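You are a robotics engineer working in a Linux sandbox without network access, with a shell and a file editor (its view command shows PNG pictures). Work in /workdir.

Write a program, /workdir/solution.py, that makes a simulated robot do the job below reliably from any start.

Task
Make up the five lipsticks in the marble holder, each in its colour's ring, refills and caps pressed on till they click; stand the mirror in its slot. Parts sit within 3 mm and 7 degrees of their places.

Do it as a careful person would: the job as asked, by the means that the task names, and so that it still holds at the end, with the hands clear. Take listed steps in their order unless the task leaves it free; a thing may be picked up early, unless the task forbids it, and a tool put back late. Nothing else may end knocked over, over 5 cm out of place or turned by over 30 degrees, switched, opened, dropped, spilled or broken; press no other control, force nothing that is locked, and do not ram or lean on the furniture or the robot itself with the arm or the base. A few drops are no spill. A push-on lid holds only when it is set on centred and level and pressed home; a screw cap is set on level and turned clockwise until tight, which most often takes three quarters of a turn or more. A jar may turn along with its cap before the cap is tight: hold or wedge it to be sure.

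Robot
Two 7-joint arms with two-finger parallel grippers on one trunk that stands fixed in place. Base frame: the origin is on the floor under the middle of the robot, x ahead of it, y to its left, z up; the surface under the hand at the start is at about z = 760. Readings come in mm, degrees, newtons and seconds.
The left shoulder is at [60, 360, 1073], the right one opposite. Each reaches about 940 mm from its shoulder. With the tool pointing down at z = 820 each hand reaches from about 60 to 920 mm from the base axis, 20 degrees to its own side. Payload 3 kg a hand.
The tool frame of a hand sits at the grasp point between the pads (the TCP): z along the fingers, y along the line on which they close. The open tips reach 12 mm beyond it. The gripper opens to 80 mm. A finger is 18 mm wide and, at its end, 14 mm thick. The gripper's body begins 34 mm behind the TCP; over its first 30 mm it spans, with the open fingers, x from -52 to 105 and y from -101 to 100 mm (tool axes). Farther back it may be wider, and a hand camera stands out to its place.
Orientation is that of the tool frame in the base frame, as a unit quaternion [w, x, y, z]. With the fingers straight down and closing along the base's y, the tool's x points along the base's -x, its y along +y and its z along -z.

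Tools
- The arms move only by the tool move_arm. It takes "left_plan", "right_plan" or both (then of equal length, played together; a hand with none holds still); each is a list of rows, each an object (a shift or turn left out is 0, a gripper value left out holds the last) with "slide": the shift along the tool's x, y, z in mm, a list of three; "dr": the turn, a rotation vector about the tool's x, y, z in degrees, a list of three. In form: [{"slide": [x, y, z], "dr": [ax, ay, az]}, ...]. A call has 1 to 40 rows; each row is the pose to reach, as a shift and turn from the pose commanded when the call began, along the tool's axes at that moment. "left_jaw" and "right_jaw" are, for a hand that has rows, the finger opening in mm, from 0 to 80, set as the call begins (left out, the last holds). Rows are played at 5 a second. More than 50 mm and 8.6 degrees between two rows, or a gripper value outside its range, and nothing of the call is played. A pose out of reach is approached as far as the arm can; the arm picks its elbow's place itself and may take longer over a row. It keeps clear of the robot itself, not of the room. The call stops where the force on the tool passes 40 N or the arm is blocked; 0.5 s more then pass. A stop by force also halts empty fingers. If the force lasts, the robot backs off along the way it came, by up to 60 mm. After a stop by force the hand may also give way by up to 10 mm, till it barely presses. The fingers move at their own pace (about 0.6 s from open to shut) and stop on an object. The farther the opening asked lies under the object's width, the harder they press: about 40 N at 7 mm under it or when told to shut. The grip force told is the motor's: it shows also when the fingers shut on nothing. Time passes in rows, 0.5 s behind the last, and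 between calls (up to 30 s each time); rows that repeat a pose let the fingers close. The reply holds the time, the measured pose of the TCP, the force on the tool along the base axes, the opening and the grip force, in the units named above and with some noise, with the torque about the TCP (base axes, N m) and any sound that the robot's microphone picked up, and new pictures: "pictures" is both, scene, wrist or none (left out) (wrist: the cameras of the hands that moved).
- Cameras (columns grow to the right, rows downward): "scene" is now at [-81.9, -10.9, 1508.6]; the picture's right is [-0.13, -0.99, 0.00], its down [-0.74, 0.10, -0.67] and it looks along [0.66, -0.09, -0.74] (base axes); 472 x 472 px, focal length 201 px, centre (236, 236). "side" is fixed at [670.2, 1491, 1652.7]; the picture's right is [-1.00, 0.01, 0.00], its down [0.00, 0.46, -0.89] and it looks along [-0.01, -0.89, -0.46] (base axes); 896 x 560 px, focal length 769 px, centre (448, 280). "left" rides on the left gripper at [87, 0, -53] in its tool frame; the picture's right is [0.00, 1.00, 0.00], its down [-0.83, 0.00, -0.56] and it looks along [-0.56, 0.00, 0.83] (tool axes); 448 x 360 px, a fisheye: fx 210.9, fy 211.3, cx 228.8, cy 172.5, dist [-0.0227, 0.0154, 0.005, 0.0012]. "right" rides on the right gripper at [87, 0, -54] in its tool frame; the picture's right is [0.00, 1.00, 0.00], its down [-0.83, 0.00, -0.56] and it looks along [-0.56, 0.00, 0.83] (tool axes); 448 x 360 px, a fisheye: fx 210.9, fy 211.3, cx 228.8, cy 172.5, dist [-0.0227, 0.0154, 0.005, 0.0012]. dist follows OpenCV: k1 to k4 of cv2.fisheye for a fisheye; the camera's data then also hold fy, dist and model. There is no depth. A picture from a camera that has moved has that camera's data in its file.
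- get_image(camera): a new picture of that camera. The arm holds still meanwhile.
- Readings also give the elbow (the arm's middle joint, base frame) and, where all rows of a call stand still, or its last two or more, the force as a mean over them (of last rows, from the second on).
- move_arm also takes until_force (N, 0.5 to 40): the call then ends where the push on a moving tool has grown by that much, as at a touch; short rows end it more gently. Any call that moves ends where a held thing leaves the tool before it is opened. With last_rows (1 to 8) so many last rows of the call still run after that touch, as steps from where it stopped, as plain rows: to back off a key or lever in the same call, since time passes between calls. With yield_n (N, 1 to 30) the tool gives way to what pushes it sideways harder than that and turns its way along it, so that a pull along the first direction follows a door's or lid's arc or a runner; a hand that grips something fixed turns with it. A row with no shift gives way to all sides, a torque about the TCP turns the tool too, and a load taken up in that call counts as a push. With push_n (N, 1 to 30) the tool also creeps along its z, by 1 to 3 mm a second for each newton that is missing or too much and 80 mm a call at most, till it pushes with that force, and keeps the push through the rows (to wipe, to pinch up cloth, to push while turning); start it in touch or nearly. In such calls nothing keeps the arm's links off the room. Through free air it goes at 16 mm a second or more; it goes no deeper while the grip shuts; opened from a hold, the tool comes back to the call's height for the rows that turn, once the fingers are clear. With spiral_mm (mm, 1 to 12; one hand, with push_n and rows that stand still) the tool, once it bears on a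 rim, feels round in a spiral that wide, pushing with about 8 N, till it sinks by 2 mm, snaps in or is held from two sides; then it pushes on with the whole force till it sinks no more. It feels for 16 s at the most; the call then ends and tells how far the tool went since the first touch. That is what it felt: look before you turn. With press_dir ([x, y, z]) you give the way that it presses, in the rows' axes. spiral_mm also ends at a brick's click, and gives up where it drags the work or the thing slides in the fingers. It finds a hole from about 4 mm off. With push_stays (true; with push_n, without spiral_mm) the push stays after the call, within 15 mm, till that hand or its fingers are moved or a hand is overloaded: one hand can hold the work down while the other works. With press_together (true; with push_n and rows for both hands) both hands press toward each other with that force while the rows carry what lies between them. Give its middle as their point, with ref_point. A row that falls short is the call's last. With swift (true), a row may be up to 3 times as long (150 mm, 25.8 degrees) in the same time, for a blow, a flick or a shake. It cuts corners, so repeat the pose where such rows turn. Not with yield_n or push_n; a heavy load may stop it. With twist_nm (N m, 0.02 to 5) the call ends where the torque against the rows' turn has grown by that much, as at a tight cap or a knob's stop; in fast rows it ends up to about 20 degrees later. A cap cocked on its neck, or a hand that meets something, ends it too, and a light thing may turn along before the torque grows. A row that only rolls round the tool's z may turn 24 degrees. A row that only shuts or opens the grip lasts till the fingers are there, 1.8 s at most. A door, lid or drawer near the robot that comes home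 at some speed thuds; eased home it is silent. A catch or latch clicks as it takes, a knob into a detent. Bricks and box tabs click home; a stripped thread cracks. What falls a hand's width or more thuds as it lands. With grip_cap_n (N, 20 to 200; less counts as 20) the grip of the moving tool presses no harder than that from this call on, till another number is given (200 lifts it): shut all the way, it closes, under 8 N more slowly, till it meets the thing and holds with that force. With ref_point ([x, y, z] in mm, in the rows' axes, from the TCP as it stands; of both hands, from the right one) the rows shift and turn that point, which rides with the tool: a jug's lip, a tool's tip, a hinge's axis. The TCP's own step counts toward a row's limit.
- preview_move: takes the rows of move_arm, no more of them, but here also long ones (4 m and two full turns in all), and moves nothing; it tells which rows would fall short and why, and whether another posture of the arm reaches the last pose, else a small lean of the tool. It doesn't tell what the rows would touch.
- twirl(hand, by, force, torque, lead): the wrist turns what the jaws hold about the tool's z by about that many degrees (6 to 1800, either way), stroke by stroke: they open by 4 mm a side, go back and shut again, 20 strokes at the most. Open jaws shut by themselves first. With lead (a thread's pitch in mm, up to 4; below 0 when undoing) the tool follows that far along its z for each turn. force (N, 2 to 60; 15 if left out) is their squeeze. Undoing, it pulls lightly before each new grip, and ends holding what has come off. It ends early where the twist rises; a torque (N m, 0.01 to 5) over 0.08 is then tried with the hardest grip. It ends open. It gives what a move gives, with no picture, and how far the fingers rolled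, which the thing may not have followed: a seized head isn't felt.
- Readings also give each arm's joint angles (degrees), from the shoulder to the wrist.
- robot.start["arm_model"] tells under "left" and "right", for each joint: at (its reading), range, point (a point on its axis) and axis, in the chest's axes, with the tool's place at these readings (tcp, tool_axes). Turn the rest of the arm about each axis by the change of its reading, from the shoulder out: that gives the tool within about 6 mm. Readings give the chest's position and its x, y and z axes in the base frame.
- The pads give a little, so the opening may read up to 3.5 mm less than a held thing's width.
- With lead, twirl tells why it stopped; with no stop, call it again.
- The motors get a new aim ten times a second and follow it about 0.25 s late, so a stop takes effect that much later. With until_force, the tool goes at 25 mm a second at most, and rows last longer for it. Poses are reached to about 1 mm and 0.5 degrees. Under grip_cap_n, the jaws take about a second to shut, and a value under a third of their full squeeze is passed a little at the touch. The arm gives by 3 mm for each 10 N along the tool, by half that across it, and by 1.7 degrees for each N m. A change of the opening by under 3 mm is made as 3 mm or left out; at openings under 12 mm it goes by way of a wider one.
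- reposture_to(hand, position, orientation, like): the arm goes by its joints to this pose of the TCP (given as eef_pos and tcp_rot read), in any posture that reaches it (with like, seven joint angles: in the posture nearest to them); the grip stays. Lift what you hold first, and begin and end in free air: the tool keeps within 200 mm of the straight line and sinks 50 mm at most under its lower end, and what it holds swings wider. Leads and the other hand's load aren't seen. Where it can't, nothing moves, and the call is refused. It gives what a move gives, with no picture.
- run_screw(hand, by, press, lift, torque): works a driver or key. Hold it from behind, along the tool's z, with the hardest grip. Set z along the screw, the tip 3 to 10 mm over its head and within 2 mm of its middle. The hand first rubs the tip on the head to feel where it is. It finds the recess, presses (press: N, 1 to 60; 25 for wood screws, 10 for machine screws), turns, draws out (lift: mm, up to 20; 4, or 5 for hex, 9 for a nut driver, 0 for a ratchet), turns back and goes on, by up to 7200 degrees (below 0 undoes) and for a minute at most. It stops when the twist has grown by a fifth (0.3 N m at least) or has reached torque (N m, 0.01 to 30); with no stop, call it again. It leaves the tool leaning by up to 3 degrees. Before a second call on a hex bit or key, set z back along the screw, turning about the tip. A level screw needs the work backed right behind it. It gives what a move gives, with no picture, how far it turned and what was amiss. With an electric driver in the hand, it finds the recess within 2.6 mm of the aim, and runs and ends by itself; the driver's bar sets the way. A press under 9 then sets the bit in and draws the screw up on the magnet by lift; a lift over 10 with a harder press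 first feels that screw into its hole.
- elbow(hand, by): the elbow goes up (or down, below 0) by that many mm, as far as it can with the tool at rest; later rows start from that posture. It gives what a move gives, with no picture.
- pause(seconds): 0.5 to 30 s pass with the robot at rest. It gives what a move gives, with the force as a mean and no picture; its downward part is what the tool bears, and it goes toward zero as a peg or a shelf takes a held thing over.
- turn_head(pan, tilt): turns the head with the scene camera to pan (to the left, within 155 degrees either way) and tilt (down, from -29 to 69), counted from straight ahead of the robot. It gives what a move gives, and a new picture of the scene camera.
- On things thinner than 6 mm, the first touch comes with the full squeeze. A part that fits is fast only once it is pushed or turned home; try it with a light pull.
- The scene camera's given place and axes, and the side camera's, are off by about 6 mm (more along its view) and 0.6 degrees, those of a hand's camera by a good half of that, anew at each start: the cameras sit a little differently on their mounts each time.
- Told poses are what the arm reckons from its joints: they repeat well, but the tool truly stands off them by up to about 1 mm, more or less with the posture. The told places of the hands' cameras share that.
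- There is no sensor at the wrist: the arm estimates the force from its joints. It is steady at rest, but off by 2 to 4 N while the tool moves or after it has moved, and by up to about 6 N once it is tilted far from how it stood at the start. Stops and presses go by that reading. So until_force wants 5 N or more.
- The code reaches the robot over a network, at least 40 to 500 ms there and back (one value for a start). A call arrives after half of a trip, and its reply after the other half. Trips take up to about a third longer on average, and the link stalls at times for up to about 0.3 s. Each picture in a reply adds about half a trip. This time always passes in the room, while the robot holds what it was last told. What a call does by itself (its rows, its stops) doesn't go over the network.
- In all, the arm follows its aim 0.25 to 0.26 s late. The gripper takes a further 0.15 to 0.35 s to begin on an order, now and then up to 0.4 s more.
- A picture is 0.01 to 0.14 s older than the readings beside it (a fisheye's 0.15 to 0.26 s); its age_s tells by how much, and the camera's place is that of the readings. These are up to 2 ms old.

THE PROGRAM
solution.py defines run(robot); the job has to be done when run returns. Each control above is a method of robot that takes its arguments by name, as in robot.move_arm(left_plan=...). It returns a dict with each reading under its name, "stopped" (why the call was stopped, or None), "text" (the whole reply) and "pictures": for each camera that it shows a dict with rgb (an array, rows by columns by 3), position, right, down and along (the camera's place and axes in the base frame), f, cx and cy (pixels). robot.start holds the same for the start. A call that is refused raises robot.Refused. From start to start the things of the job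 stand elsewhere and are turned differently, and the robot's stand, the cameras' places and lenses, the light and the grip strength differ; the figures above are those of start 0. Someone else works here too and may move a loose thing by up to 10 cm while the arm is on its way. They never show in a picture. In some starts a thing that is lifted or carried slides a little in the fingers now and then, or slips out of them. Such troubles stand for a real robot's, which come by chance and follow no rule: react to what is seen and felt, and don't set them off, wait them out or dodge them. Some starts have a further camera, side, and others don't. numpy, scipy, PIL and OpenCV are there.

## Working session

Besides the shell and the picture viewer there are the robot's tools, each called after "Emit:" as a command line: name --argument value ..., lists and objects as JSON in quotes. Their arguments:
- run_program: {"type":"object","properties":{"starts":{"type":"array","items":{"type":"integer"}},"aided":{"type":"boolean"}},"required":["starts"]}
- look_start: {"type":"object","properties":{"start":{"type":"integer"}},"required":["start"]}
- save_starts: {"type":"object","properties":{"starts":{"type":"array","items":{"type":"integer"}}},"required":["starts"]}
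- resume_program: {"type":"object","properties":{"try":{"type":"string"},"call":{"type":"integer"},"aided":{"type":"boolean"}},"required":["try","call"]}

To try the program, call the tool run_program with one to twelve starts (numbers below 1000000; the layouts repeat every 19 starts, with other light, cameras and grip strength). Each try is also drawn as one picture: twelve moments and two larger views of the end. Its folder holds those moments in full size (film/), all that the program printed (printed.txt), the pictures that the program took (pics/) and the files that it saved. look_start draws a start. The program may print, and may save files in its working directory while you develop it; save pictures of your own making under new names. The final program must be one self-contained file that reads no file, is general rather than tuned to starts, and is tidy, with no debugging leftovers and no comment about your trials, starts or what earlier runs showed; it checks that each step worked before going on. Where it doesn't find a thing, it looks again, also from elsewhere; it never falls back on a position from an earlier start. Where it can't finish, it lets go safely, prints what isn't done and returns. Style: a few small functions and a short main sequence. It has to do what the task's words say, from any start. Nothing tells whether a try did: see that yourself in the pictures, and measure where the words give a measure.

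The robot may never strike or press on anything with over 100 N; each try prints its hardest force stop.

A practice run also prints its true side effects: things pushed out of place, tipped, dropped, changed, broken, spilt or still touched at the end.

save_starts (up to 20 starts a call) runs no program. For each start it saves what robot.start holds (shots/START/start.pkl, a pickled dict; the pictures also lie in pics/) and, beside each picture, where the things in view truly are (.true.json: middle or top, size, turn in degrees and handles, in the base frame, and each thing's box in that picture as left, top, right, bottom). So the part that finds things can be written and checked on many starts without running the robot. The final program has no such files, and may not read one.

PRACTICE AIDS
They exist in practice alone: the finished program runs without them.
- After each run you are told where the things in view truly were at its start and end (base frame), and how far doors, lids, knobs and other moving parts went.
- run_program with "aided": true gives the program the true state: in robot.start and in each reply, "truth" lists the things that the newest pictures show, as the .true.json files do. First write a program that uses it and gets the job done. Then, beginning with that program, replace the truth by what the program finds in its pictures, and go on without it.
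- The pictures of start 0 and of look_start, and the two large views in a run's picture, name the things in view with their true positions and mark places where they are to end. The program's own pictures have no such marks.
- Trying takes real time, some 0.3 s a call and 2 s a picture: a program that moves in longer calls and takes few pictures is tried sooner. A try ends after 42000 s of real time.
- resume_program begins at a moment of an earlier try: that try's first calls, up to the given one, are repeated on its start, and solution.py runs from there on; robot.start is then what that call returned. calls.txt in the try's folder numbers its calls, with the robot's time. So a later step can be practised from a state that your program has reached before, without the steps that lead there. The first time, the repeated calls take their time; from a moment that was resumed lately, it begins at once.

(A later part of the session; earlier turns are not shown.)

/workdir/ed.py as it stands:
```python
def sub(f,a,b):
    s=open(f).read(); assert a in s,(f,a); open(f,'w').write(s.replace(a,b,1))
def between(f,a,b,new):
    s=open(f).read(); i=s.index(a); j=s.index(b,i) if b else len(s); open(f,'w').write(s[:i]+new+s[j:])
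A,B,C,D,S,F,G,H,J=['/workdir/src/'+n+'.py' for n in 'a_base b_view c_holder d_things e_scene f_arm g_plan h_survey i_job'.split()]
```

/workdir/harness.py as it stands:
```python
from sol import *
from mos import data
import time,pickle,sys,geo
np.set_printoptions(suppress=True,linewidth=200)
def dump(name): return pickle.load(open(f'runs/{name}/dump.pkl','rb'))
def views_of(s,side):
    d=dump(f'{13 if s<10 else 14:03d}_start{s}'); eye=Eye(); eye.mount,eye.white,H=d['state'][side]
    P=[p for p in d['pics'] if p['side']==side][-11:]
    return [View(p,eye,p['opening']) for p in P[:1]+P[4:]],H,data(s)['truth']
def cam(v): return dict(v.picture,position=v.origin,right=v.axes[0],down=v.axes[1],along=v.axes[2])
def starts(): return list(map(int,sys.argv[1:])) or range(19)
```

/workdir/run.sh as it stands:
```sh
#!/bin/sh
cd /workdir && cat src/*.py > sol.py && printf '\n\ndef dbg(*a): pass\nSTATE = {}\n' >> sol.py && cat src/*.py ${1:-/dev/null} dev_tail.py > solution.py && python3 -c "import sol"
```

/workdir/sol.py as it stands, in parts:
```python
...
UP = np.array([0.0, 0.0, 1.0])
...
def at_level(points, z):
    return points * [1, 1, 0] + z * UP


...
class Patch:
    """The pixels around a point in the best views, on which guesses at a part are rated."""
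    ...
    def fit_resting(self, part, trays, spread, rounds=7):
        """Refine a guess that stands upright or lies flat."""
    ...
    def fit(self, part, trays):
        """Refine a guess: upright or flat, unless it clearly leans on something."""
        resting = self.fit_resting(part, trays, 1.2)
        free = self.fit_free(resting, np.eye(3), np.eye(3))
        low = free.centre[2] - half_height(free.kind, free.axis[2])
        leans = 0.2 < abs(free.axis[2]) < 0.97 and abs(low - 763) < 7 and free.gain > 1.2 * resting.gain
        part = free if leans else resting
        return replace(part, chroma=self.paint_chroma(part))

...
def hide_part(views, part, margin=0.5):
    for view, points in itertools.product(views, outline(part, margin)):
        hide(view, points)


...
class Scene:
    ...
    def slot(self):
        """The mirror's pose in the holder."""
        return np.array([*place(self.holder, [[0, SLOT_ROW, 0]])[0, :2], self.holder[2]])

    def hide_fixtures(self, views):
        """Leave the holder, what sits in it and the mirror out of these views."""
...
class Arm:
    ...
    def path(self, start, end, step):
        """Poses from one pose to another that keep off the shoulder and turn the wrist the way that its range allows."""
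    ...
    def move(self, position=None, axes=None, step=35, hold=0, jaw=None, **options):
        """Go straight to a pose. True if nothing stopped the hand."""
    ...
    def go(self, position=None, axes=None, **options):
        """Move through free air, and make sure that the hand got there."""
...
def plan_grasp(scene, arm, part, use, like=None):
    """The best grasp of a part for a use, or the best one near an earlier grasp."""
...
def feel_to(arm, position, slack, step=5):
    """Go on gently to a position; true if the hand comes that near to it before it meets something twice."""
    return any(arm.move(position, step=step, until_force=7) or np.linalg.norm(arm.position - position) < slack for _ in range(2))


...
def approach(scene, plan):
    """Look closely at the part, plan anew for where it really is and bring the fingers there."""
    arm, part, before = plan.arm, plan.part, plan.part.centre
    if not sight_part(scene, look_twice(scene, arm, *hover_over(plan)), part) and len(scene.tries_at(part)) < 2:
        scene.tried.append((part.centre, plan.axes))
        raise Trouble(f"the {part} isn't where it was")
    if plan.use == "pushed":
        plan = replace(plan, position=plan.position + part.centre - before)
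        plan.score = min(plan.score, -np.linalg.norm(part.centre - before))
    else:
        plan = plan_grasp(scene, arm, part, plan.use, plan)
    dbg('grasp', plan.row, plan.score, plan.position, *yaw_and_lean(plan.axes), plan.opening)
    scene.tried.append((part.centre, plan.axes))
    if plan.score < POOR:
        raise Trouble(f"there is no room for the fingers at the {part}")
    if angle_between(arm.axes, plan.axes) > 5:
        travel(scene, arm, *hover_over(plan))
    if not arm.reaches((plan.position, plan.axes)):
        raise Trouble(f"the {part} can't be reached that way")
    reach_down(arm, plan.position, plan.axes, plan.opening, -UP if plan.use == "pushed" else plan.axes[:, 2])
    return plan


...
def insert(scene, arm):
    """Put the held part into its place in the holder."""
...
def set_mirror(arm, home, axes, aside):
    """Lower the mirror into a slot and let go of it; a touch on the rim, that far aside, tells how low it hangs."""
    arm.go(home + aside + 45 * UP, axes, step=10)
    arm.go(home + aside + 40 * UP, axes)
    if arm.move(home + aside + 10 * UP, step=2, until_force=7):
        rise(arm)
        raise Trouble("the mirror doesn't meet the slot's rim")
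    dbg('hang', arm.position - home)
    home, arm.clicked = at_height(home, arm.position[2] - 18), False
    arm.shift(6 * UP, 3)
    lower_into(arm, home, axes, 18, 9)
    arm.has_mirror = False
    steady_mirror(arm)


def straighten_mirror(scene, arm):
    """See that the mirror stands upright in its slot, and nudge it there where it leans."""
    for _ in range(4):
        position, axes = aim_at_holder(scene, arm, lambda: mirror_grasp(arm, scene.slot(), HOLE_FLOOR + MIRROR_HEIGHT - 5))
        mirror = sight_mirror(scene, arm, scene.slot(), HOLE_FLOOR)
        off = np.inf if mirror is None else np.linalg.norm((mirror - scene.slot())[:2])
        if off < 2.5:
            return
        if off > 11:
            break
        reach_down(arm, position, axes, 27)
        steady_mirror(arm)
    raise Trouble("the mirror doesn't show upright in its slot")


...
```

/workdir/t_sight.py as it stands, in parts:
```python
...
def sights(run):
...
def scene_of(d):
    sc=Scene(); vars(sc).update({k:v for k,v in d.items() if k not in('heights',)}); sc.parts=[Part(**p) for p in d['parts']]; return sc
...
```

```bash
cd /workdir && export OMP_NUM_THREADS=1 OPENBLAS_NUM_THREADS=1 && cat > /tmp/e5.py <<'EOF'
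import sys; sys.path.insert(0,'/workdir')
from ed import *
sub(J,'''    arm.go(home + aside + 45 * UP, axes, step=10)
    arm.go(home + aside + 40 * UP, axes)
    if arm.move(home + aside + 10 * UP, step=2, until_force=7):
''','''    arm.go(home + aside + 46 * UP, axes, step=10, hold=1)
    if feel_to(arm, home + aside + 10 * UP, 0, 2):
''')
sub(J,'''        off = np.inf if mirror is None else np.linalg.norm((mirror - scene.slot())[:2])
        if off < 2.5:
            return
        if off > 11:
            break
''','''        if mirror is None or np.linalg.norm((mirror - scene.slot())[:2]) > 11:
            break
        if abs(at_level(mirror - scene.slot(), 0) @ axes[:, 1]) < 2:
            return
''')
EOF
python3 /tmp/e5.py && ./run.sh && grep -n "== red cap" -A75 runs/020_start34/log.txt | cut -c1-190 | head -60
```

```text
869:== red cap moved left -0.28 None
870-snapshot 20
871-  #602  t1590.9 r 13 [406.1, -337.8, 1080.0] F [-0.2, 1.3, -2.6] w 79.5 0.1 q [ 40 -44 -32 151 -23  70 -66] 
872-  #603  t1592.6 l 5 [453.3, 336.0, 920.7] F [-1.6, 0.4, -0.9] w 37.8 0.1 q [ 39 -13 -38 156 -15  35 -95] 
873-  #604  t1594.5 l 3 [455.3, 335.1, 899.6] F [-1.3, -1.7, -0.7] w 80.0 0.1 q [ 41  -9 -39 157 -11  31 -98] pic149 {'left_jaw': 80.0}
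874-  #605  t1597.4 l 10 [454.4, 336.4, 899.6] F [-2.0, -1.1, -1.4] w 80.0 0.1 q [ 30  -8 -28 157  -7  31 -20] 
875-  #606  t1598.8 l 3 [454.5, 335.1, 875.2] F [-1.9, -0.1, -1.8] w 80.0 0.1 q [ 32  -3 -29 157  -3  26 -23] pic150 {'left_jaw': 80.0}
876-sight red cap [447.97 339.58 776.  ] [-0.83  0.56  0.  ] moved [-0.97  0.31  0.  ] q 0.51 0.51
877-grasp [269.92  90.24  21.98   8.83  -2.27   6.09] -0.25 [452.13 336.75 784.83] -31.83 [-0.15  0.2 ] 34.44
878-  #607 preview_move tNone  every row is in reach
879-  #608  t1602.8 l 3 [451.7, 337.1, 857.2] F [0.1, -0.7, -0.5] w 34.4 0.1 q [ 32   0 -29 158  -1  22 -28] {'left_jaw': 34.43992359132918}
880-  #609  t1605.8 l 11 [452.6, 336.7, 806.1] F [-1.1, 0.6, -2.1] w 34.4 0.1 q [ 32  12 -24 156  19  14 -42] {'until_force': 7}
881-  #610  t1608.3 l 9 [451.9, 335.7, 785.5] F [-1.0, 1.1, -1.6] w 34.4 0.2 q [ 27  16 -18 155  25  10 -46] {'until_force': 7}
882-  #611  t1610.5 l 5 [452.0, 335.7, 785.2] F [0.0, -0.9, -0.9] w 20.3 38.9 q [ 28  16 -18 155  25  11 -46] {'left_jaw': 0.0}
883-  #612  t1611.9 l 3 [451.8, 336.4, 806.5] F [0.7, -0.4, 0.1] w 20.3 38.7 q [ 32  12 -24 156  18  14 -41] 
884-  #613  t1613.9 l 6 [451.1, 336.7, 921.0] F [-0.9, -0.2, -1.1] w 20.3 39.9 q [ 33 -13 -31 157 -12  35 -20] 
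885-  #614  t1629.8 l 10 [408.1, 270.0, 919.7] F [-1.1, 0.5, -2.1] w 20.2 39.2 q [ 26 -17 -13 163  -6  34  64] 
886-  #615  t1632.0 l 7 [406.7, 270.6, 840.6] F [-0.9, 0.9, -1.3] w 20.2 39.3 q [ 28  -1 -14 164  -1  17  60] 
887-  #616  t1634.8 l 10 [407.2, 270.5, 790.8] F [-0.3, -0.7, -1.1] w 20.2 38.7 q [ 26  11  -8 162  10   8  51] {'until_force': 7}
888-  #617  t1637.4 l 9 [407.7, 270.3, 785.4] F [-2.2, -0.3, -1.6] w 20.2 38.5 q [ 24  12  -7 161  12   7  51] {'until_force': 7} stopped in row 9 (left hand): touch's line, as far along as 
889-  #618  t1639.5 l 5 [407.6, 270.3, 785.4] F [-2.6, -0.4, -1.5] w 30.2 0.0 q [ 24  12  -7 161  12   7  51] {'left_jaw': 30.2}
890-  #619  t1640.9 l 3 [407.9, 270.2, 806.7] F [0.8, 0.6, -2.5] w 30.2 0.0 q [ 28   7 -11 162   7  11  54] 
891-  #620  t1642.9 l 6 [407.8, 270.5, 920.4] F [0.4, -1.1, -1.8] w 30.2 0.0 q [ 26 -17 -13 163  -7  34  64] 
892-  option red cap passed -0.28
893:== red cap passed left -0.28 None
894-snapshot 21
895-  #621  t1648.1 l 15 [412.2, 273.9, 899.8] F [-0.9, -0.4, -0.6] w 79.8 0.1 q [ 42 -14 -31 162 -14  31 -32] pic151 {'left_jaw': 80.0}
896-  #622  t1651.2 l 11 [411.4, 274.2, 900.6] F [-1.9, -0.9, -1.1] w 79.8 0.1 q [  54  -17  -46  162  -23   32 -106] 
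897-  #623  t1652.5 l 3 [412.7, 274.9, 874.2] F [-1.2, -0.8, -1.3] w 79.8 0.1 q [  58  -10  -49  162  -17   26 -110] pic152 {'left_jaw': 80.0}
898-sight red cap [402.45 267.36 776.  ] [-0.72 -0.69  0.  ] moved [-1.38  0.84 -0.16] q 0.51 0.52
899-grasp [ 89.92 -89.99  15.98  -9.65   0.     6.01] -0.28 [410.44 274.95 785.65] -136.42 [-0.05  0.06] 34.0
900-  #624 preview_move tNone  every row is in reach
901-  #625  t1656.6 l 3 [409.9, 274.4, 857.9] F [-2.1, -0.1, -0.5] w 34.2 0.1 q [  60   -6  -50  163  -14   22 -112] {'left_jaw': 34.0}
902-  #626  t1659.6 l 11 [409.9, 275.4, 808.3] F [-1.8, -1.0, -1.7] w 34.2 0.1 q [  58    9  -38  161   26   12 -141] {'until_force': 7}
903-  #627  t1662.4 l 10 [411.0, 274.9, 785.6] F [-2.2, -1.0, -0.3] w 34.2 0.0 q [  49   15  -26  159   39   10 -150] {'until_force': 7}
904-  #628  t1664.5 l 5 [410.9, 274.7, 785.3] F [-1.2, -0.3, -1.3] w 21.0 38.6 q [  51   15  -27  159   41   10 -152] {'left_jaw': 0.0}
905-  #629  t1665.9 l 3 [411.5, 275.0, 807.2] F [0.5, -0.2, -1.6] w 20.8 38.9 q [  59   10  -38  161   28   13 -143] 
906-  #630  t1667.8 l 6 [410.4, 275.0, 919.9] F [-1.9, 0.4, -1.1] w 20.8 39.7 q [  57  -23  -49  161  -29   38 -102] 
907-  #631  t1670.5 l 9 [426.4, -4.0, 927.1] F [-3.2, 3.1, -2.1] w 20.8 38.4 q [136 -37 -96 148  36   1 -95] 
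908-  #632  t1672.7 r 7 [427.9, -115.7, 1024.5] F [2.5, -0.4, -0.6] w 79.5 0.1 q [ 84 -39 -61 157  17  25 -81] 
909-  #633  t1674.3 r 4 [426.1, -69.7, 979.3] F [1.5, 1.0, 0.0] w 79.5 0.1 q [104 -36 -75 156  23  14 -86] pic153 {'right_jaw': 80.0}
910-  #634  t1678.0 r 14 [427.4, -69.6, 979.8] F [1.1, 0.9, 0.9] w 79.5 0.2 q [ 95 -22 -63 152  54  23 -18] pic154 {'right_jaw': 80.0}
911-in giver [-0.16  0.98 -1.13] [ 0.   -0.    0.04] 0.44
912-  #635  t1680.1 r 3 [427.0, -60.6, 968.3] F [1.7, 0.2, 0.7] w 31.5 0.1 q [104 -22 -70 151  61  22 -25] {'right_jaw': 31.0}
913-  #636  t1681.3 r 2 [428.3, -48.7, 958.9] F [1.5, -0.5, -0.4] w 31.5 0.1 q [111 -21 -76 149  65  21 -28] 
914-  #637  t1683.7 r 8 [427.4, -27.5, 937.5] F [1.8, 0.5, 0.1] w 31.5 0.1 q [128 -22 -89 146  71  17 -33] {'until_force': 7}
915-  #638  t1685.8 r 5 [427.4, -27.6, 937.4] F [2.6, 0.5, 0.6] w 21.9 39.2 q [128 -21 -89 146  71  17 -33] {'right_jaw': 0.0}
916-  #639  t1688.2 l 5 [426.6, -3.9, 927.0] F [-2.1, 4.0, -1.5] w 37.8 0.0 q [136 -37 -96 148  36   1 -95] {'left_jaw': 38.0}
917-  #640  t1689.9 l 5 [426.6, 45.1, 976.0] F [-2.5, 3.3, -2.4] w 37.8 0.1 q [111 -32 -76 153  33  12 -91] 
918-  #641  t1692.6 l 9 [407.8, 322.9, 1079.4] F [-1.6, -0.8, -1.2] w 37.8 0.1 q [ 38 -41 -28 151 -20  68 -67] 
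919-  #642  t1698.0 r 23 [428.5, -95.8, 920.0] F [0.8, 0.5, -1.3] w 21.9 39.2 q [ 109   -5  -74  146   -7   36 -119] pic155 
920-  #643  t1701.3 r 12 [428.5, -96.0, 919.6] F [-0.5, -1.0, -1.0] w 21.9 38.5 q [ 96  -3 -61 146  -4  35 -41] pic156 
921-holder [431.51  -7.18  82.07] [0.22 0.03 0.26] 0.83
922-held [-0.08  0.   12.69] [-0. -0. -1.] slid [-0.    0.01 -2.15] 0.41 free [ 4.11  0.   -4.29] [0.06 0.   0.  ] 0.35
923-  #644  t1702.7 r 2 [429.8, -96.2, 903.6] F [0.9, -0.3, -1.0] w 21.9 39.1 q [ 97   2 -61 146   3  33 -47] 
924-  #645  t1703.8 r 1 [429.0, -94.7, 896.6] F [0.1, 0.1, -1.6] w 21.9 38.8 q [101   5 -64 146   8  32 -50] 
925-  #646  t1704.7 r 1 [428.6, -97.1, 889.5] F [0.6, -0.2, -1.7] w 21.9 38.9 q [100   6 -63 146  11  31 -53] 
926-  #647  t1707.2 r 40 [429.2, -95.5, 880.1] F [-0.7, -0.7, 0.6] w 21.9 39.0 q [ 97   9 -60 146  16  30 -56] {'until_force': 7} stopped in row 9 (right hand): touch's line, as far along as
927-tap [-0.33  0.11 44.56] [-0.7 -0.7  0.6] 21.9
928-  #648  t1708.4 r 2 [429.4, -96.6, 885.6] F [-0.1, -0.5, -1.2] w 21.9 38.5 q [ 98   8 -61 146  13  31 -54] 
```

```bash
cd /workdir && export OMP_NUM_THREADS=1 OPENBLAS_NUM_THREADS=1 && grep -n "red cap" runs/020_start34/log.txt | grep -v option | cut -c1-140; python3 t_sight.py 020_start34:cap:red:0 020_start34:cap:red:1 020_start34:cap:red:2 020_start34:cap:red:3
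```

```text
27:    red cap [445.83 340.95 776.  ] [ 0.83 -0.56  0.  ] 0.57 [1.04 0.06]
512:    red cap [446.09 341.07 776.  ] [ 0.83 -0.56  0.  ] 0.55 [1.01 0.07]
637:    red cap [448.94 339.27 776.  ] [-0.83  0.55  0.  ] 0.51 [1.01 0.06]
869:== red cap moved left -0.28 None
876:sight red cap [447.97 339.58 776.  ] [-0.83  0.56  0.  ] moved [-0.97  0.31  0.  ] q 0.51 0.51
893:== red cap passed left -0.28 None
898:sight red cap [402.45 267.36 776.  ] [-0.72 -0.69  0.  ] moved [-1.38  0.84 -0.16] q 0.51 0.52
1067:    red cap [ 418.7  -274.21  792.  ] [ 0. -0. -1.] 0.49 [0.85 0.01]
1071:== red cap passed right -0.93 None
1076:sight red cap [ 418.59 -275.54  792.  ] [ 0. -0. -1.] moved [-0.11 -1.33  0.  ] q 0.49 0.38
1116:seated red cap True
020_start34:cap:red:0 [149, 150] 0.51 [447.97 339.58 776.  ] [-0.82896444  0.55930131  0.        ]
020_start34:cap:red:1 [151, 152] 0.52 [402.45 267.36 776.  ] [-0.72198821 -0.69190536  0.        ]
020_start34:cap:red:2 [175, 176] 0.38 [ 418.59 -275.54  792.  ] [ 0. -0. -1.]Traceback (most recent call last):
  File "/workdir/t_sight.py", line 31, in <module>
    s=[s for s in sights(run) if s['part'].kind==kind and s['part'].colour==colour][int(n)]
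      ~~~~~~~~~~~~~~~~~~~~~~~~~~~~~~~~~~~~~~~~~~~~~~~~~~~~~~~~~~~~~~~~~~~~~~~~~~~~~^^^^^^^^
IndexError: list index out of range
```

View /workdir/v/a.png

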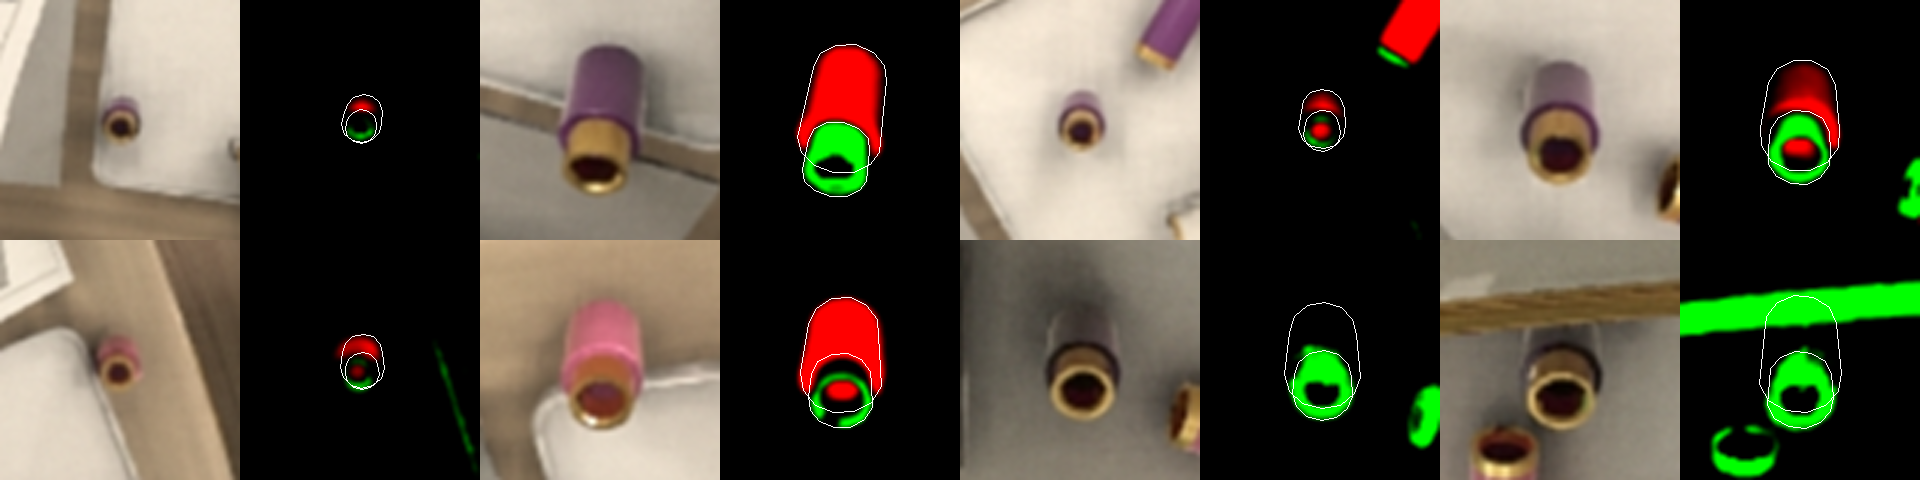

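```bash
cd /workdir && export OMP_NUM_THREADS=1 OPENBLAS_NUM_THREADS=1 && cat > t_flip.py <<'EOF'
from t_sight import *
for run in sys.argv[1:]:
    for s in sights(run):
        p=s['part']
        if p.kind=='cap':
            V=s['V'](); sc=scene_of(s['sc']); sc.hide_fixtures(V)
            for o in sc.parts:
                if np.linalg.norm(o.centre-s['before'])>12: hide_part(V,o)
            P=Patch(V,p.colour,p.centre,1.1); T=sc.trays.values()
            a=P.fit_resting(p,T,1.2); b=P.fit_resting(replace(p,axis=-p.axis,centre=p.centre+4*p.axis),T,1.5)
            print(run,p,p.axis.round(1),round(a.gain),round(b.gain),round(b.gain/a.gain,2),round(a.quality,2),round(b.quality,2),(b.centre-a.centre).round(1))
EOF
python3 t_flip.py 020_start34 020_start33 020_start30 020_start31 020_start29 020_start26 020_start27 020_start22; python3 t_sight.py 020_start34:cap:red:0 020_start34:cap:red:1 020_start34:cap:red:2
```

```text
020_start34 purple cap [-0.4 -0.9  0. ] 1035 917 0.89 0.75 0.51 [-1.1 -2.9  0. ]
020_start34 orange cap [-0.2 -1.   0. ] 1338 1008 0.75 0.86 0.49 [-0.7 -4.8  0. ]
020_start34 purple cap [ 1.  -0.2  0. ] 1222 965 0.79 0.71 0.49 [ 3.2 -0.6  0. ]
020_start34 brown cap [-0.9 -0.5  0. ] 1196 849 0.71 0.8 0.49 [-4.5 -2.3  0. ]
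020_start34 red cap [-0.8  0.6  0. ] 1108 1365 1.23 0.51 0.8 [-2.9  2.   0. ]
020_start34 red cap [-0.7 -0.7  0. ] 1021 1207 1.18 0.52 0.66 [-2.8 -2.7  0. ]
020_start34 red cap [ 0. -0. -1.] 319 158 0.49 0.38 0.37 [-1.6 -0.6  0. ]
020_start34 pink cap [-0.4  0.9  0. ] 1406 1061 0.75 0.75 0.49 [-1.3  2.4  0. ]
020_start34 pink cap [-0.1  1.   0. ] 1266 1071 0.85 0.63 0.49 [-0.1  1.7  0. ]
020_start33 brown cap [-0.1 -1.   0. ] 1347 1113 0.83 0.87 0.52 [-0.7 -6.5  0. ]
020_start33 red cap [-0.7 -0.7  0. ] 1174 940 0.8 0.67 0.49 [-2.2 -2.3  0. ]
020_start33 brown cap [0.9 0.4 0. ] 1245 907 0.73 0.85 0.5 [3.8 1.9 0. ]
020_start33 purple cap [-1.   0.2  0. ] 742 588 0.79 0.75 0.49 [-2.6  0.5  0. ]
020_start33 pink cap [-0.5 -0.9  0. ] 1294 1065 0.82 0.77 0.53 [-2.2 -4.   0. ]
020_start33 pink cap [-0.7  0.7  0. ] 1308 1065 0.81 0.75 0.51 [-2.6  2.7  0. ]
020_start33 orange cap [-0.2  1.   0. ] 1469 1208 0.82 0.8 0.54 [-0.8  4.6  0. ]
020_start33 orange cap [ 1.  -0.1  0. ] 1374 1077 0.78 0.84 0.52 [ 4.3 -0.7  0. ]
020_start30 red cap [ 0.2 -1.   0. ] 1280 1433 1.12 0.53 0.73 [ 0.7 -4.1  0. ]
020_start30 red cap [0.2 1.  0. ] 1271 1019 0.8 0.7 0.49 [0.7 3.3 0. ]
020_start30 orange cap [1.  0.2 0. ] 1464 1156 0.79 0.86 0.52 [4.3 1.2 0. ]
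020_start30 brown cap [-0.6 -0.8  0. ] 1300 975 0.75 0.84 0.5 [-2.5 -3.8  0. ]
020_start30 pink cap [ 1.  -0.3  0. ] 901 780 0.87 0.62 0.5 [ 4.1 -1.2  0. ]
020_start30 purple cap [-0.4  0.9  0. ] 1234 1013 0.82 0.84 0.51 [-1.8  4.3  0. ]
020_start30 purple cap [-0.3  0.9  0. ] 1178 885 0.75 0.77 0.48 [-1.1  3.2  0. ]
020_start31 red cap [0.7 0.7 0. ] 1229 1001 0.81 0.69 0.5 [2.6 2.5 0. ]
020_start31 pink cap [-1.   0.1  0. ] 1432 1253 0.87 0.75 0.54 [-4.1  0.4  0. ]
020_start31 pink cap [-0.8  0.6  0. ] 1323 1091 0.82 0.75 0.51 [-3.4  2.4  0. ]
020_start31 orange cap [-0.3 -0.9  0. ] 1153 990 0.86 0.79 0.49 [-1.3 -4.2  0. ]
020_start31 orange cap [ 0.2 -1.   0. ] 1384 1059 0.77 0.87 0.52 [ 1.  -4.6  0. ]
020_start29 pink cap [ 1. -0.  0.] 1254 1077 0.86 0.64 0.51 [4.2 0.1 0. ]
020_start29 orange cap [ 0.9 -0.5  0. ] 1362 1084 0.8 0.83 0.52 [ 4.5 -2.7  0. ]
020_start29 purple cap [-0.8  0.6  0. ] 1170 911 0.78 0.71 0.49 [-2.5  1.8  0. ]
020_start29 brown cap [-0.1 -1.   0. ] 1331 990 0.74 0.88 0.5 [-0.4 -5.   0. ]
020_start29 red cap [-0.1  1.   0. ] 1312 1101 0.84 0.7 0.53 [-0.2  4.3  0. ]
020_start29 red cap [1.  0.2 0. ] 1218 1003 0.82 0.69 0.5 [3.3 0.6 0. ]
020_start29 red cap [ 0.7 -0.7  0. ] 1244 1070 0.86 0.67 0.5 [ 2.9 -2.9  0. ]
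020_start26 orange cap [0.4 0.9 0. ] 1411 1061 0.75 0.9 0.51 [2.  4.4 0. ]
020_start26 brown cap [ 1. -0.  0.] 1324 952 0.72 0.89 0.51 [ 4.3 -0.   0. ]
020_start26 purple cap [0.4 0.9 0. ] 886 661 0.75 0.69 0.47 [1.  2.3 0. ]
020_start26 red cap [ 0.5 -0.9  0. ] 1352 1084 0.8 0.85 0.52 [ 2.7 -5.4  0. ]
020_start26 red cap [ 0.3 -0.9  0. ] 1257 995 0.79 0.73 0.5 [ 0.9 -3.   0. ]
020_start26 pink cap [-0. -1.  0.] 1395 1233 0.88 0.81 0.54 [-0.1 -4.5  0. ]
020_start26 pink cap [ 0.8 -0.6  0. ] 1231 1022 0.83 0.7 0.51 [ 3.2 -2.2  0. ]
020_start27 red cap [-1.   0.1  0. ] 1168 923 0.79 0.71 0.5 [-3.2  0.2  0. ]
020_start27 orange cap [-0.7 -0.7  0. ] 1316 1037 0.79 0.8 0.51 [-3.2 -3.4  0. ]
020_start27 pink cap [ 1.  -0.1  0. ] 1116 1023 0.92 0.63 0.53 [ 3.7 -0.6  0. ]
020_start27 pink cap [0.4 0.9 0. ] 1180 981 0.83 0.66 0.5 [1.4 3.2 0. ]
020_start27 brown cap [-0.4  0.9  0. ] 1376 1146 0.83 0.82 0.53 [-2.2  4.4  0. ]
020_start27 brown cap [ 1.  -0.1  0. ] 1246 908 0.73 0.85 0.5 [ 4.4 -0.5  0. ]
020_start22 red cap [ 0.7 -0.7  0. ] 1234 1011 0.82 0.71 0.51 [ 2.5 -2.4  0. ]
020_start22 orange cap [-1.  -0.3  0. ] 1291 971 0.75 0.88 0.5 [-4.2 -1.3  0. ]
020_start22 brown cap [1.  0.3 0. ] 1250 928 0.74 0.85 0.5 [3.9 1.2 0. ]
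020_start22 pink cap [0. 1. 0.] 1311 1138 0.87 0.74 0.53 [0.2 4.  0. ]
020_start22 pink cap [-0.9  0.4  0. ] 1087 927 0.85 0.59 0.48 [-2.7  1.4  0. ]
020_start34:cap:red:0 [149, 150] 0.51 [447.97 339.58 776.  ] [-0.82896444  0.55930131  0.        ]
020_start34:cap:red:1 [151, 152] 0.52 [402.45 267.36 776.  ] [-0.72198821 -0.69190536  0.        ]
020_start34:cap:red:2 [175, 176] 0.38 [ 418.59 -275.54  792.  ] [ 0. -0. -1.]
```

View /workdir/v/a.png

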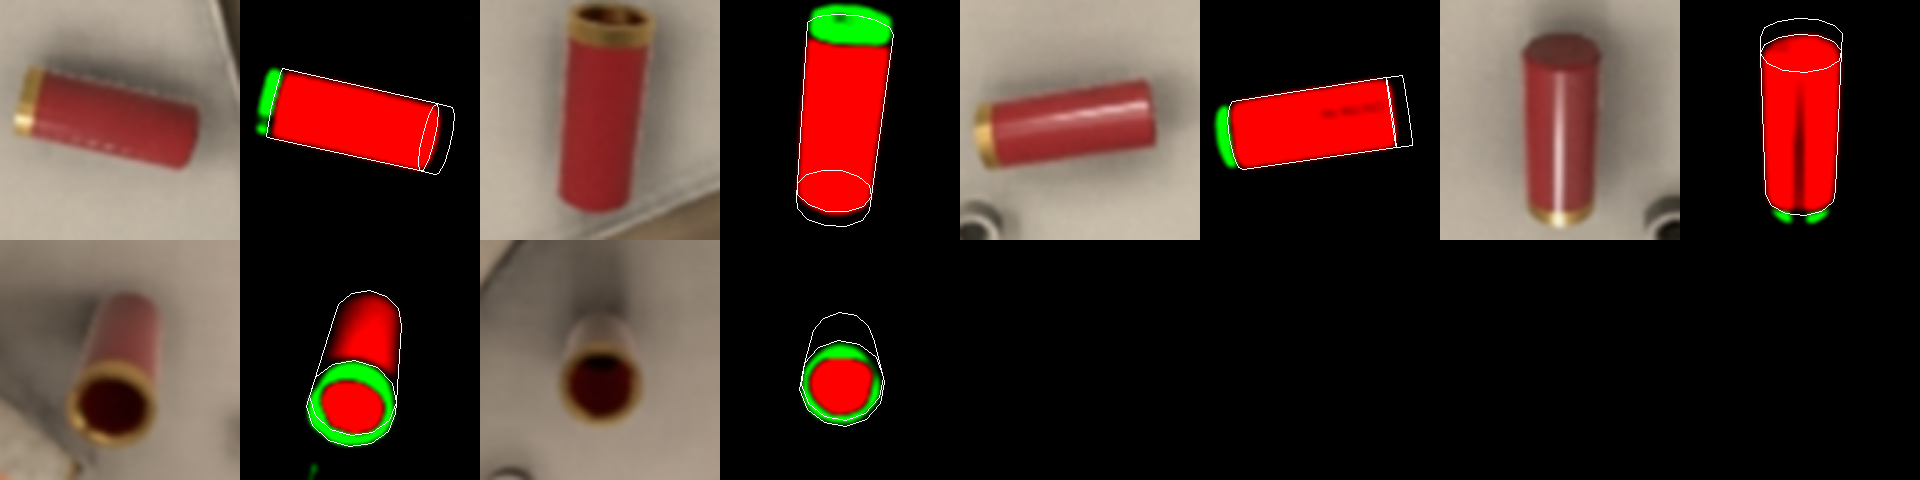

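```bash
cd /workdir && export OMP_NUM_THREADS=1 OPENBLAS_NUM_THREADS=1 && cat > /tmp/e6.py <<'EOF'
import sys; sys.path.insert(0,'/workdir')
from ed import *
sub(D,'''        """Refine a guess: upright or flat, unless it clearly leans on something."""
        resting = self.fit_resting(part, trays, 1.2)
''','''        """Refine a guess: upright or flat, unless it clearly leans on something; a cap either way round."""
        guesses = [part] + [replace(part, centre=part.centre + 4 * part.axis, axis=-part.axis)] * (part.kind == "cap")
        resting = max((self.fit_resting(guess, trays, 1.3) for guess in guesses), key=lambda fit: fit.gain)
''')
sub(J,'''    arm, part, before = plan.arm, plan.part, plan.part.centre
''','''    arm, part, before = plan.arm, plan.part, copy.copy(plan.part)
''')
sub(J,'''plan.position + part.centre - before)
        plan.score = min(plan.score, -np.linalg.norm(part.centre - before))
    else:
        plan = plan_grasp(scene, arm, part, plan.use, plan)
''','''plan.position + part.centre - before.centre)
        plan.score = min(plan.score, -np.linalg.norm(part.centre - before.centre))
    else:
        plan = plan_grasp(scene, arm, part, plan.use, plan if part.axis @ before.axis > 0 else None)
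''')
EOF
python3 /tmp/e6.py && ./run.sh && python3 lg3.py 020_start29 020_start26 020_start34 020_start27 020_start31| cut -c1-220; grep -n "TROUBLE the left hand was stopped" -B12 runs/020_start30/log.txt | cut -c1-330
```

```text
--- 020_start29 13/16 first tap
red case in l -0.71 3 taps [0.27 -0.11 15.54] [-0.73 -0.04 16.85] [0.64 -0.49 0.14] .. [0.64 -0.49 0.14] slid [0. 0.64 -0.54] 0.76 
red refill passed r -2.53 !the fingers missed the red refill
orange refill moved r -7.3
orange refill moved r -7.3 !there is no room for the fingers at the orange refill
orange refill moved r -7.34
purple cap passed r -1.46 3 taps [0.09 0.73 27.6] [-0.28 -0.22 27.5] [0.55 -0.16 1.] .. [0.55 -0.16 1.] slid [-0. 0.42 -0.35] 0.63 
brown cap passed l -2.18 2 taps [-0.07 -1.27 26.83] [-0.7 -0. 0.73] .. [-0.7 -0. 0.73] slid [0. 0.68 -0.41] 0.75 
red cap passed l -0.3 !the left hand was stopped: stopped in row 10 (left hand): the 
--- 020_start26 15/16 first tap
orange refill pushed r -2.49
purple cap passed r -3.96 slid [0. 0.76 5.35] 0.63 
pink cap passed r -0.31 3 taps [-0.24 0.24 27.63] [-0.36 0.43 28.03] [0.42 0.1 0.73] .. [0.42 0.1 0.73] slid [-0. 1.26 1.49] 0.62 
--- 020_start34 12/17 first tap
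pink case in r -0.89 2 taps [-0.91 -0.41 15.39] [-0.4 -0.51 -0.42] .. [-0.4 -0.51 -0.42] slid [-0. 0.44 0.22] 0.82 
brown case in l -1.17 2 taps [2.37 0.52 13.81] [-1.26 -0.21 -1.29] .. [-1.26 -0.21 -1.29] slid [-0.23 1.04 1.27] 0.81 
red refill moved r -1.6 !the red refill isn't where it was
pink refill pushed l -1.91
purple cap passed r -0.35 2 taps [-0.48 0.69 27.14] [-1.06 -0.22 0.14] .. [-1.06 -0.22 0.14] slid [-0. 1.15 1.53] 0.72 
red cap passed l -0.28 slid [-0. 0.01 -2.15] 0.41 
red cap passed l -0.28 24 taps [-0.33 0.11 44.56] [-0.36 -0.6 44.66] [0.89 0.7 44.76] .. [-2.24 -0.37 44.66] slid [-0. 0.01 -2.15] 0.41 
red cap passed l -0.28 !it doesn't go in
pink cap passed r -0.25 in giver [2.38 1.06 -8.78] [-0. 0. 0.01] 0.53
pink cap passed r -0.25 2 taps [-0.74 0.65 27.96] [-0.58 0.58 1.16] .. [-0.58 0.58 1.16] slid [-0.01 0.64 0.7] 0.65 
--- 020_start27 10/13 first tap
purple case in r -1.17 !the purple case isn't where it was
purple case in r -1.19 !the purple case isn't where it was
purple case in r -1.18 !the purple case isn't where it was
purple case in r -1.2 !the purple case isn't where it was
purple case in r -1.18 !the purple case isn't where it was
purple case in r -1.18 !the purple case isn't where it was
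purple case in r -1.2 !the purple case isn't where it was
brown case in l -0.73 !no case shows
purple case in r -1.19 !the purple case isn't where it was
purple case in r -1.19 !the purple case isn't where it was
orange refill pushed r -3.95
orange refill passed r -1.31 3 taps [-0.64 0.63 8.16] [-0.85 0.72 8.16] [0.62 -0.06 1.56] .. [0.62 -0.06 1.56] slid [0. -0.16 -0.61] 0.88 
pink cap passed r -0.7 3 taps [-0.9 1.48 27.8] [-0.98 0.17 28.] [0.62 -0.1 1.31] .. [0.62 -0.1 1.31] slid [-0. -0.32 -0.83] 0.66 
brown cap passed l -0.26 3 taps [-0.81 0.4 30.62] [-1.4 0.3 30.81] [0.76 -0.75 3.12] .. [0.76 -0.75 3.12] slid [-0. 0.14 -2.07] 0.68 
--- 020_start31 8/10 first tap
purple case in r -1.06 !the purple case isn't where it was
purple case in r -1.06 !the purple case isn't where it was
purple case in r -1.07 !the purple case isn't where it was
purple case in r -1.07 !the purple case isn't where it was
purple case in r -1.07 !the purple case isn't where it was
purple case in r -1.07 !the purple case isn't where it was
purple case in r -1.06 !the purple case isn't where it was
purple case in r -1.08 !the purple case isn't where it was
purple case in r -1.08 !the purple case isn't where it was
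purple case in r -1.07 !the purple case isn't where it was
pink refill pushed l -1.72
red cap passed l -0.67 3 taps [0.48 -0.34 27.26] [-0.74 -0.24 28.96] [0.47 0.33 1.56] .. [0.47 0.33 1.56] slid [0. -0.39 0.38] 0.7 
pink cap passed r -0.38 3 taps [-0.33 0.14 26.55] [-0.5 0.04 25.85] [1.23 0.15 0.35] .. [1.23 0.15 0.35] slid [-0. -0.61 1.56] 0.69 
71-  #43  t112.3 l 1 [698.4, 339.7, 899.6] F [-0.2, 2.3, 1.0] w 79.9 0.1 q [ -24   30   29  108  -23   46 -108] 
72-  #44  t113.3 l 2 [698.3, 340.2, 900.4] F [0.3, 1.2, 0.9] w 79.9 0.0 q [-22  30  26 107 -21  46 -95] 
73-  #45  t114.1 l 1 [697.6, 340.0, 882.7] F [-0.6, -0.1, 1.2] w 79.9 0.0 q [-22  32  26 107 -22  45 -95] 
74-  #46 preview_move tNone  every row is in reach
75-  #47  t115.8 l 3 [698.0, 341.1, 869.0] F [-0.2, 0.9, 0.8] w 33.0 0.1 q [-21  33  25 108 -23  43 -94] {'left_jaw': 33.44199354114869}
76-  #48  t118.4 l 10 [698.6, 340.1, 820.0] F [0.1, 1.5, 1.4] w 33.0 0.1 q [-19  38  22 107 -26  39 -92] {'until_force': 7}
77-  #49  t121.0 l 10 [698.5, 341.7, 797.3] F [0.2, 1.5, -0.3] w 33.0 0.1 q [-18  41  21 106 -27  37 -91] {'until_force': 7}
78-  #50  t123.0 l 5 [698.2, 341.7, 796.9] F [0.4, 1.8, -1.0] w 20.8 26.2 q [-18  41  21 106 -27  37 -91] {'left_jaw': 0.0}
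79-  #51  t124.2 l 3 [698.1, 340.8, 818.5] F [-0.4, 2.3, -0.8] w 20.8 25.7 q [-19  38  22 107 -26  39 -92] 
80-  #52  t125.9 l 6 [698.8, 341.0, 920.4] F [0.7, 1.2, -0.1] w 20.8 26.2 q [-22  28  27 107 -20  48 -96] 
81-  #53 elbow t127.2 l 0 [698.6, 340.1, 920.0] F [0.5, 1.5, -0.1] w 20.8 26.1 q [  -9   26   12  107  -11   47 -101] {'hand': 'left', 'by': 200} left hand out of reach, approached as far as the arm can: row 1
82-  #54  t129.7 l 16 [667.5, 66.1, 920.6] F [-0.3, 1.1, 1.5] w 0.0 20.0 q [ 18  32   9  97  -7  52 -20] pic28  heard: thud stopped in row 9 (left hand): the held thing left the tool; the commanded pose is now the measured one
83:TROUBLE the left hand was stopped: stopped in row 9 (left hand): the held thing left the tool; the commanded pose is now the measured one
```

```bash
cd /workdir && for f in runs/*/log.txt; do n=$(grep -c "^==" $f); awk -v f=$f -v n=$n '/^==/{cur=$0; k++} /left the tool|heard: thud/ && !/TROUBLE/ {print f, k "/" n, cur, "|", substr($0,1,60)} /TROUBLE.*slipped/{print f, k "/" n, cur, "| slipped"}' $f; done | cut -c1-200; echo; for f in runs/*/log.txt; do echo -n "$(basename $(dirname $f)):$(grep -c '^seated' $f) "; done
```

```text
runs/016_start15/log.txt 6/10 == brown refill passed left -3.51 |   #178  t429.1 l 19 [388.6, 141.3, 921.9] F [-0.3, 1.4, -0.3
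runs/016_start15/log.txt 10/10 == brown refill passed left -1.31 |   #376  t995.2 l 11 [401.7, 273.0, 820.3] F [0.7, 0.5, -2.3]
runs/016_start15/log.txt 10/10 == brown refill passed left -1.31 |   #414  t1105.4 r 12 [401.0, -1.3, 918.9] F [-0.9, -0.8, -0.
runs/016_start2/log.txt 15/15 == purple refill passed left -1.22 |   #595  t1448.4 r 13 [499.4, 17.7, 919.0] F [0.1, -0.1, 1.6]
runs/016_start6/log.txt 13/13 == pink refill passed left -1.21 |   #510  t1322.8 r 5 [614.7, -93.4, 920.3] F [-3.1, 0.1, -0.8
runs/016_start9/log.txt 11/11 == purple refill passed left -1.33 |   #439  t1193.2 r 11 [715.4, -53.1, 921.5] F [2.1, 0.1, 0.1]
runs/019_start1/log.txt 5/19 == brown case in left -0.69 None |   #138  t308.0 l 17 [516.0, 195.0, 920.5] F [-0.9, 0.6, -0.3
runs/020_start29/log.txt 21/23 == red cap passed left -0.3 None |   #665  t1654.6 l 15 [509.7, 30.7, 924.6] F [1.3, 0.0, 1.2] 
runs/020_start30/log.txt 1/26 == red case in left -0.81 None |   #54  t129.7 l 16 [667.5, 66.1, 920.6] F [-0.3, 1.1, 1.5] w
runs/020_start30/log.txt 16/26 == pink refill passed left -1.32 None |   #477  t1136.1 l 6 [697.9, 375.3, 920.3] F [-1.2, 0.6, 0.9]
runs/020_start30/log.txt 16/26 == pink refill passed left -1.32 None | slipped

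006_start0:0 007_start0:0 007_start1:0 007_start2:0 007_start3:0 007_start4:0 007_start5:0 007_start6:0 007_start7:0 007_start8:0 007_start9:0 008_start10:0 008_start11:0 008_start12:0 008_start13:0 008_start14:0 008_start15:0 008_start16:0 008_start17:0 008_start18:0 009_start13:0 010_start2:0 011_start2:0 012_start2:0 013_start0:0 013_start1:0 013_start2:0 013_start3:0 013_start4:0 013_start5:0 013_start6:0 013_start7:0 013_start8:0 013_start9:0 014_start10:0 014_start11:0 014_start12:0 014_start13:0 014_start14:0 014_start15:0 014_start16:0 014_start17:0 014_start18:0 015_start6:0 015_start9:4 016_start15:5 016_start2:8 016_start6:7 016_start9:6 017_start6:0 018_start6:0 019_start1:8 019_start15:6 019_start18:15 019_start2:15 019_start6:15 019_start9:15 020_start19:0 020_start22:12 020_start23:10 020_start24:0 020_start26:15 020_start27:12 020_start29:15 020_start30:15 020_start31:9 020_start32:6 020_start33:15 020_start34:15 021_start30:0 021_start33:0 
```

```bash
cd /workdir && for a in "016_start15 brown.refill" "019_start1 brown.case" "020_start29 red.cap" "020_start30 red.case" "020_start30 pink.refill"; do set -- $a; echo "== $a"; grep -E "^calibrated|^    $2|thud|^tray" runs/$1/log.txt | cut -c1-110 | uniq | awk '/calibrated/{if(c++)next} /^tray/{if(t++>1)next} {print}' | head -14; done
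```

```text
== 016_start15 brown.refill
calibrated [430.43  -6.35  82.08] 0.15 [ 1.59 -5.31 -2.35  0.23 -0.03  0.03]
tray [395.51 287.72  -1.05] 0.72
    brown refill [366.98 248.15 773.2 ] [0.66 0.75 0.  ] 0.71 [ 0.41 -0.22]
tray [ 409.68 -291.21   -4.17] 0.62
    brown refill [ 428.77 -245.76  773.2 ] [-0.33 -0.95  0.  ] 0.84 [ 0.63 -0.43]
  #178  t429.1 l 19 [388.6, 141.3, 921.9] F [-0.3, 1.4, -0.3] w 0.0 20.9 q [ -8 -14  40 155  38  40  -5]  hear
    brown refill [367.25 109.51 768.2 ] [-1.   -0.06  0.  ] 0.81 [ 0.39 -0.22]
    brown refill [ 429.04 -246.09  773.2 ] [-0.33 -0.94  0.  ] 0.86 [ 0.65 -0.48]
    brown refill [410.7  273.98 773.2 ] [0.73 0.68 0.  ] 0.71 [ 0.4  -0.21]
    brown refill [ 429.01 -246.46  773.2 ] [-0.32 -0.95  0.  ] 0.85 [ 0.64 -0.45]
    brown refill [403.99 255.3  773.2 ] [ 0.76 -0.65  0.  ] 0.71 [ 0.4  -0.18]
    brown refill [ 429.01 -246.48  773.2 ] [-0.33 -0.94  0.  ] 0.85 [ 0.65 -0.5 ]
    brown refill [422.08 269.34 773.2 ] [ 1.   -0.03  0.  ] 0.67 [ 0.42 -0.21]
    brown refill [ 428.9  -246.09  773.2 ] [-0.32 -0.95  0.  ] 0.85 [ 0.63 -0.42]
== 019_start1 brown.case
calibrated [531.21  23.94 268.49] 0.18 [-2.15  0.9  -2.74  0.13  0.19 -0.02]
tray [512.9  339.99  -0.17] 0.66
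    brown case [561.99 322.61 785.5 ] [0. 0. 1.] 0.69 [ 0.56 -0.32]
    brown case [514.65 427.11 785.5 ] [0. 0. 1.] 0.61 [ 0.28 -0.15]
tray [ 492.46 -274.98    0.12] 0.63
  #138  t308.0 l 17 [516.0, 195.0, 920.5] F [-0.9, 0.6, -0.3] w 0.0 23.9 q [  7   3  13 140  -2  37  11] pic48
    brown case [515.85 256.03 785.5 ] [0. 0. 1.] 0.5 [ 0.27 -0.13]
    brown case [515.32 255.38 785.5 ] [0. 0. 1.] 0.5 [ 0.28 -0.12]
    brown case [530.88 341.29 785.5 ] [0. 0. 1.] 0.53 [ 0.29 -0.16]
    brown case [533.12 346.21 785.5 ] [0. 0. 1.] 0.53 [ 0.3  -0.15]
    brown case [533.35 346.26 785.5 ] [0. 0. 1.] 0.52 [ 0.3  -0.13]
    brown case [533.35 346.14 785.5 ] [0. 0. 1.] 0.5 [ 0.29 -0.18]
    brown case [533.17 345.86 785.5 ] [0. 0. 1.] 0.53 [ 0.29 -0.14]
== 020_start29 red.cap
calibrated [ 515.13 -105.18  257.5 ] 0.19 [ 1.09  0.59  1.54 -0.25 -0.01 -0.02]
tray [513.03 187.44  -0.19] 0.63
    red cap [585.44  95.32 776.  ] [-0.09  1.    0.  ] 0.65 [1.07 0.1 ]
tray [ 511.69 -428.69    0.09] 0.59
    red cap [585.94  95.17 776.  ] [-0.08  1.    0.  ] 0.66 [1.06 0.11]
    red cap [585.76  95.28 776.  ] [-0.08  1.    0.  ] 0.64 [1.04 0.1 ]
  #665  t1654.6 l 15 [509.7, 30.7, 924.6] F [1.3, 0.0, 1.2] w 0.0 30.6 q [ -6  13  40 134  37  25 -51]  heard:
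    red cap [508.45  86.2  776.  ] [ 0.71 -0.71  0.  ] 0.53 [1.05 0.1 ]
== 020_start30 red.case
calibrated [645.27 -35.86  89.16] 0.2 [ 3.61  0.91  8.77  0.3  -0.01  0.09]
tray [654.54 302.    -1.25] 0.73
    red case [698.68 340.79 785.5 ] [0. 0. 1.] 0.52 [ 0.71 -0.01]
tray [ 663.01 -331.64    0.  ] 0.61
  #54  t129.7 l 16 [667.5, 66.1, 920.6] F [-0.3, 1.1, 1.5] w 0.0 20.0 q [ 18  32   9  97  -7  52 -20] pic28  h
    red case [790.42  15.2  771.  ] [-0.7   0.72  0.  ] 0.75 [1.28 0.12]
    red case [790.51  15.14 771.  ] [-0.69  0.72  0.  ] 0.76 [1.2 0.1]
  #477  t1136.1 l 6 [697.9, 375.3, 920.3] F [-1.2, 0.6, 0.9] w 0.0 19.0 q [  -1   26    0  105    3   51 -134]
== 020_start30 pink.refill
calibrated [645.27 -35.86  89.16] 0.2 [ 3.61  0.91  8.77  0.3  -0.01  0.09]
tray [654.54 302.    -1.25] 0.73
    pink refill [584.71 360.27 773.2 ] [-0.1  -0.99  0.  ] 0.74 [0.6  0.22]
tray [ 663.01 -331.64    0.  ] 0.61
  #54  t129.7 l 16 [667.5, 66.1, 920.6] F [-0.3, 1.1, 1.5] w 0.0 20.0 q [ 18  32   9  97  -7  52 -20] pic28  h
    pink refill [585.11 359.95 773.2 ] [-0.12 -0.99  0.  ] 0.69 [0.59 0.22]
    pink refill [584.41 358.98 773.2 ] [-0.12 -0.99  0.  ] 0.71 [0.56 0.23]
  #477  t1136.1 l 6 [697.9, 375.3, 920.3] F [-1.2, 0.6, 0.9] w 0.0 19.0 q [  -1   26    0  105    3   51 -134]
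    pink refill [707.62 393.07 773.2 ] [0.62 0.78 0.  ] 0.68 [0.55 0.19]
```

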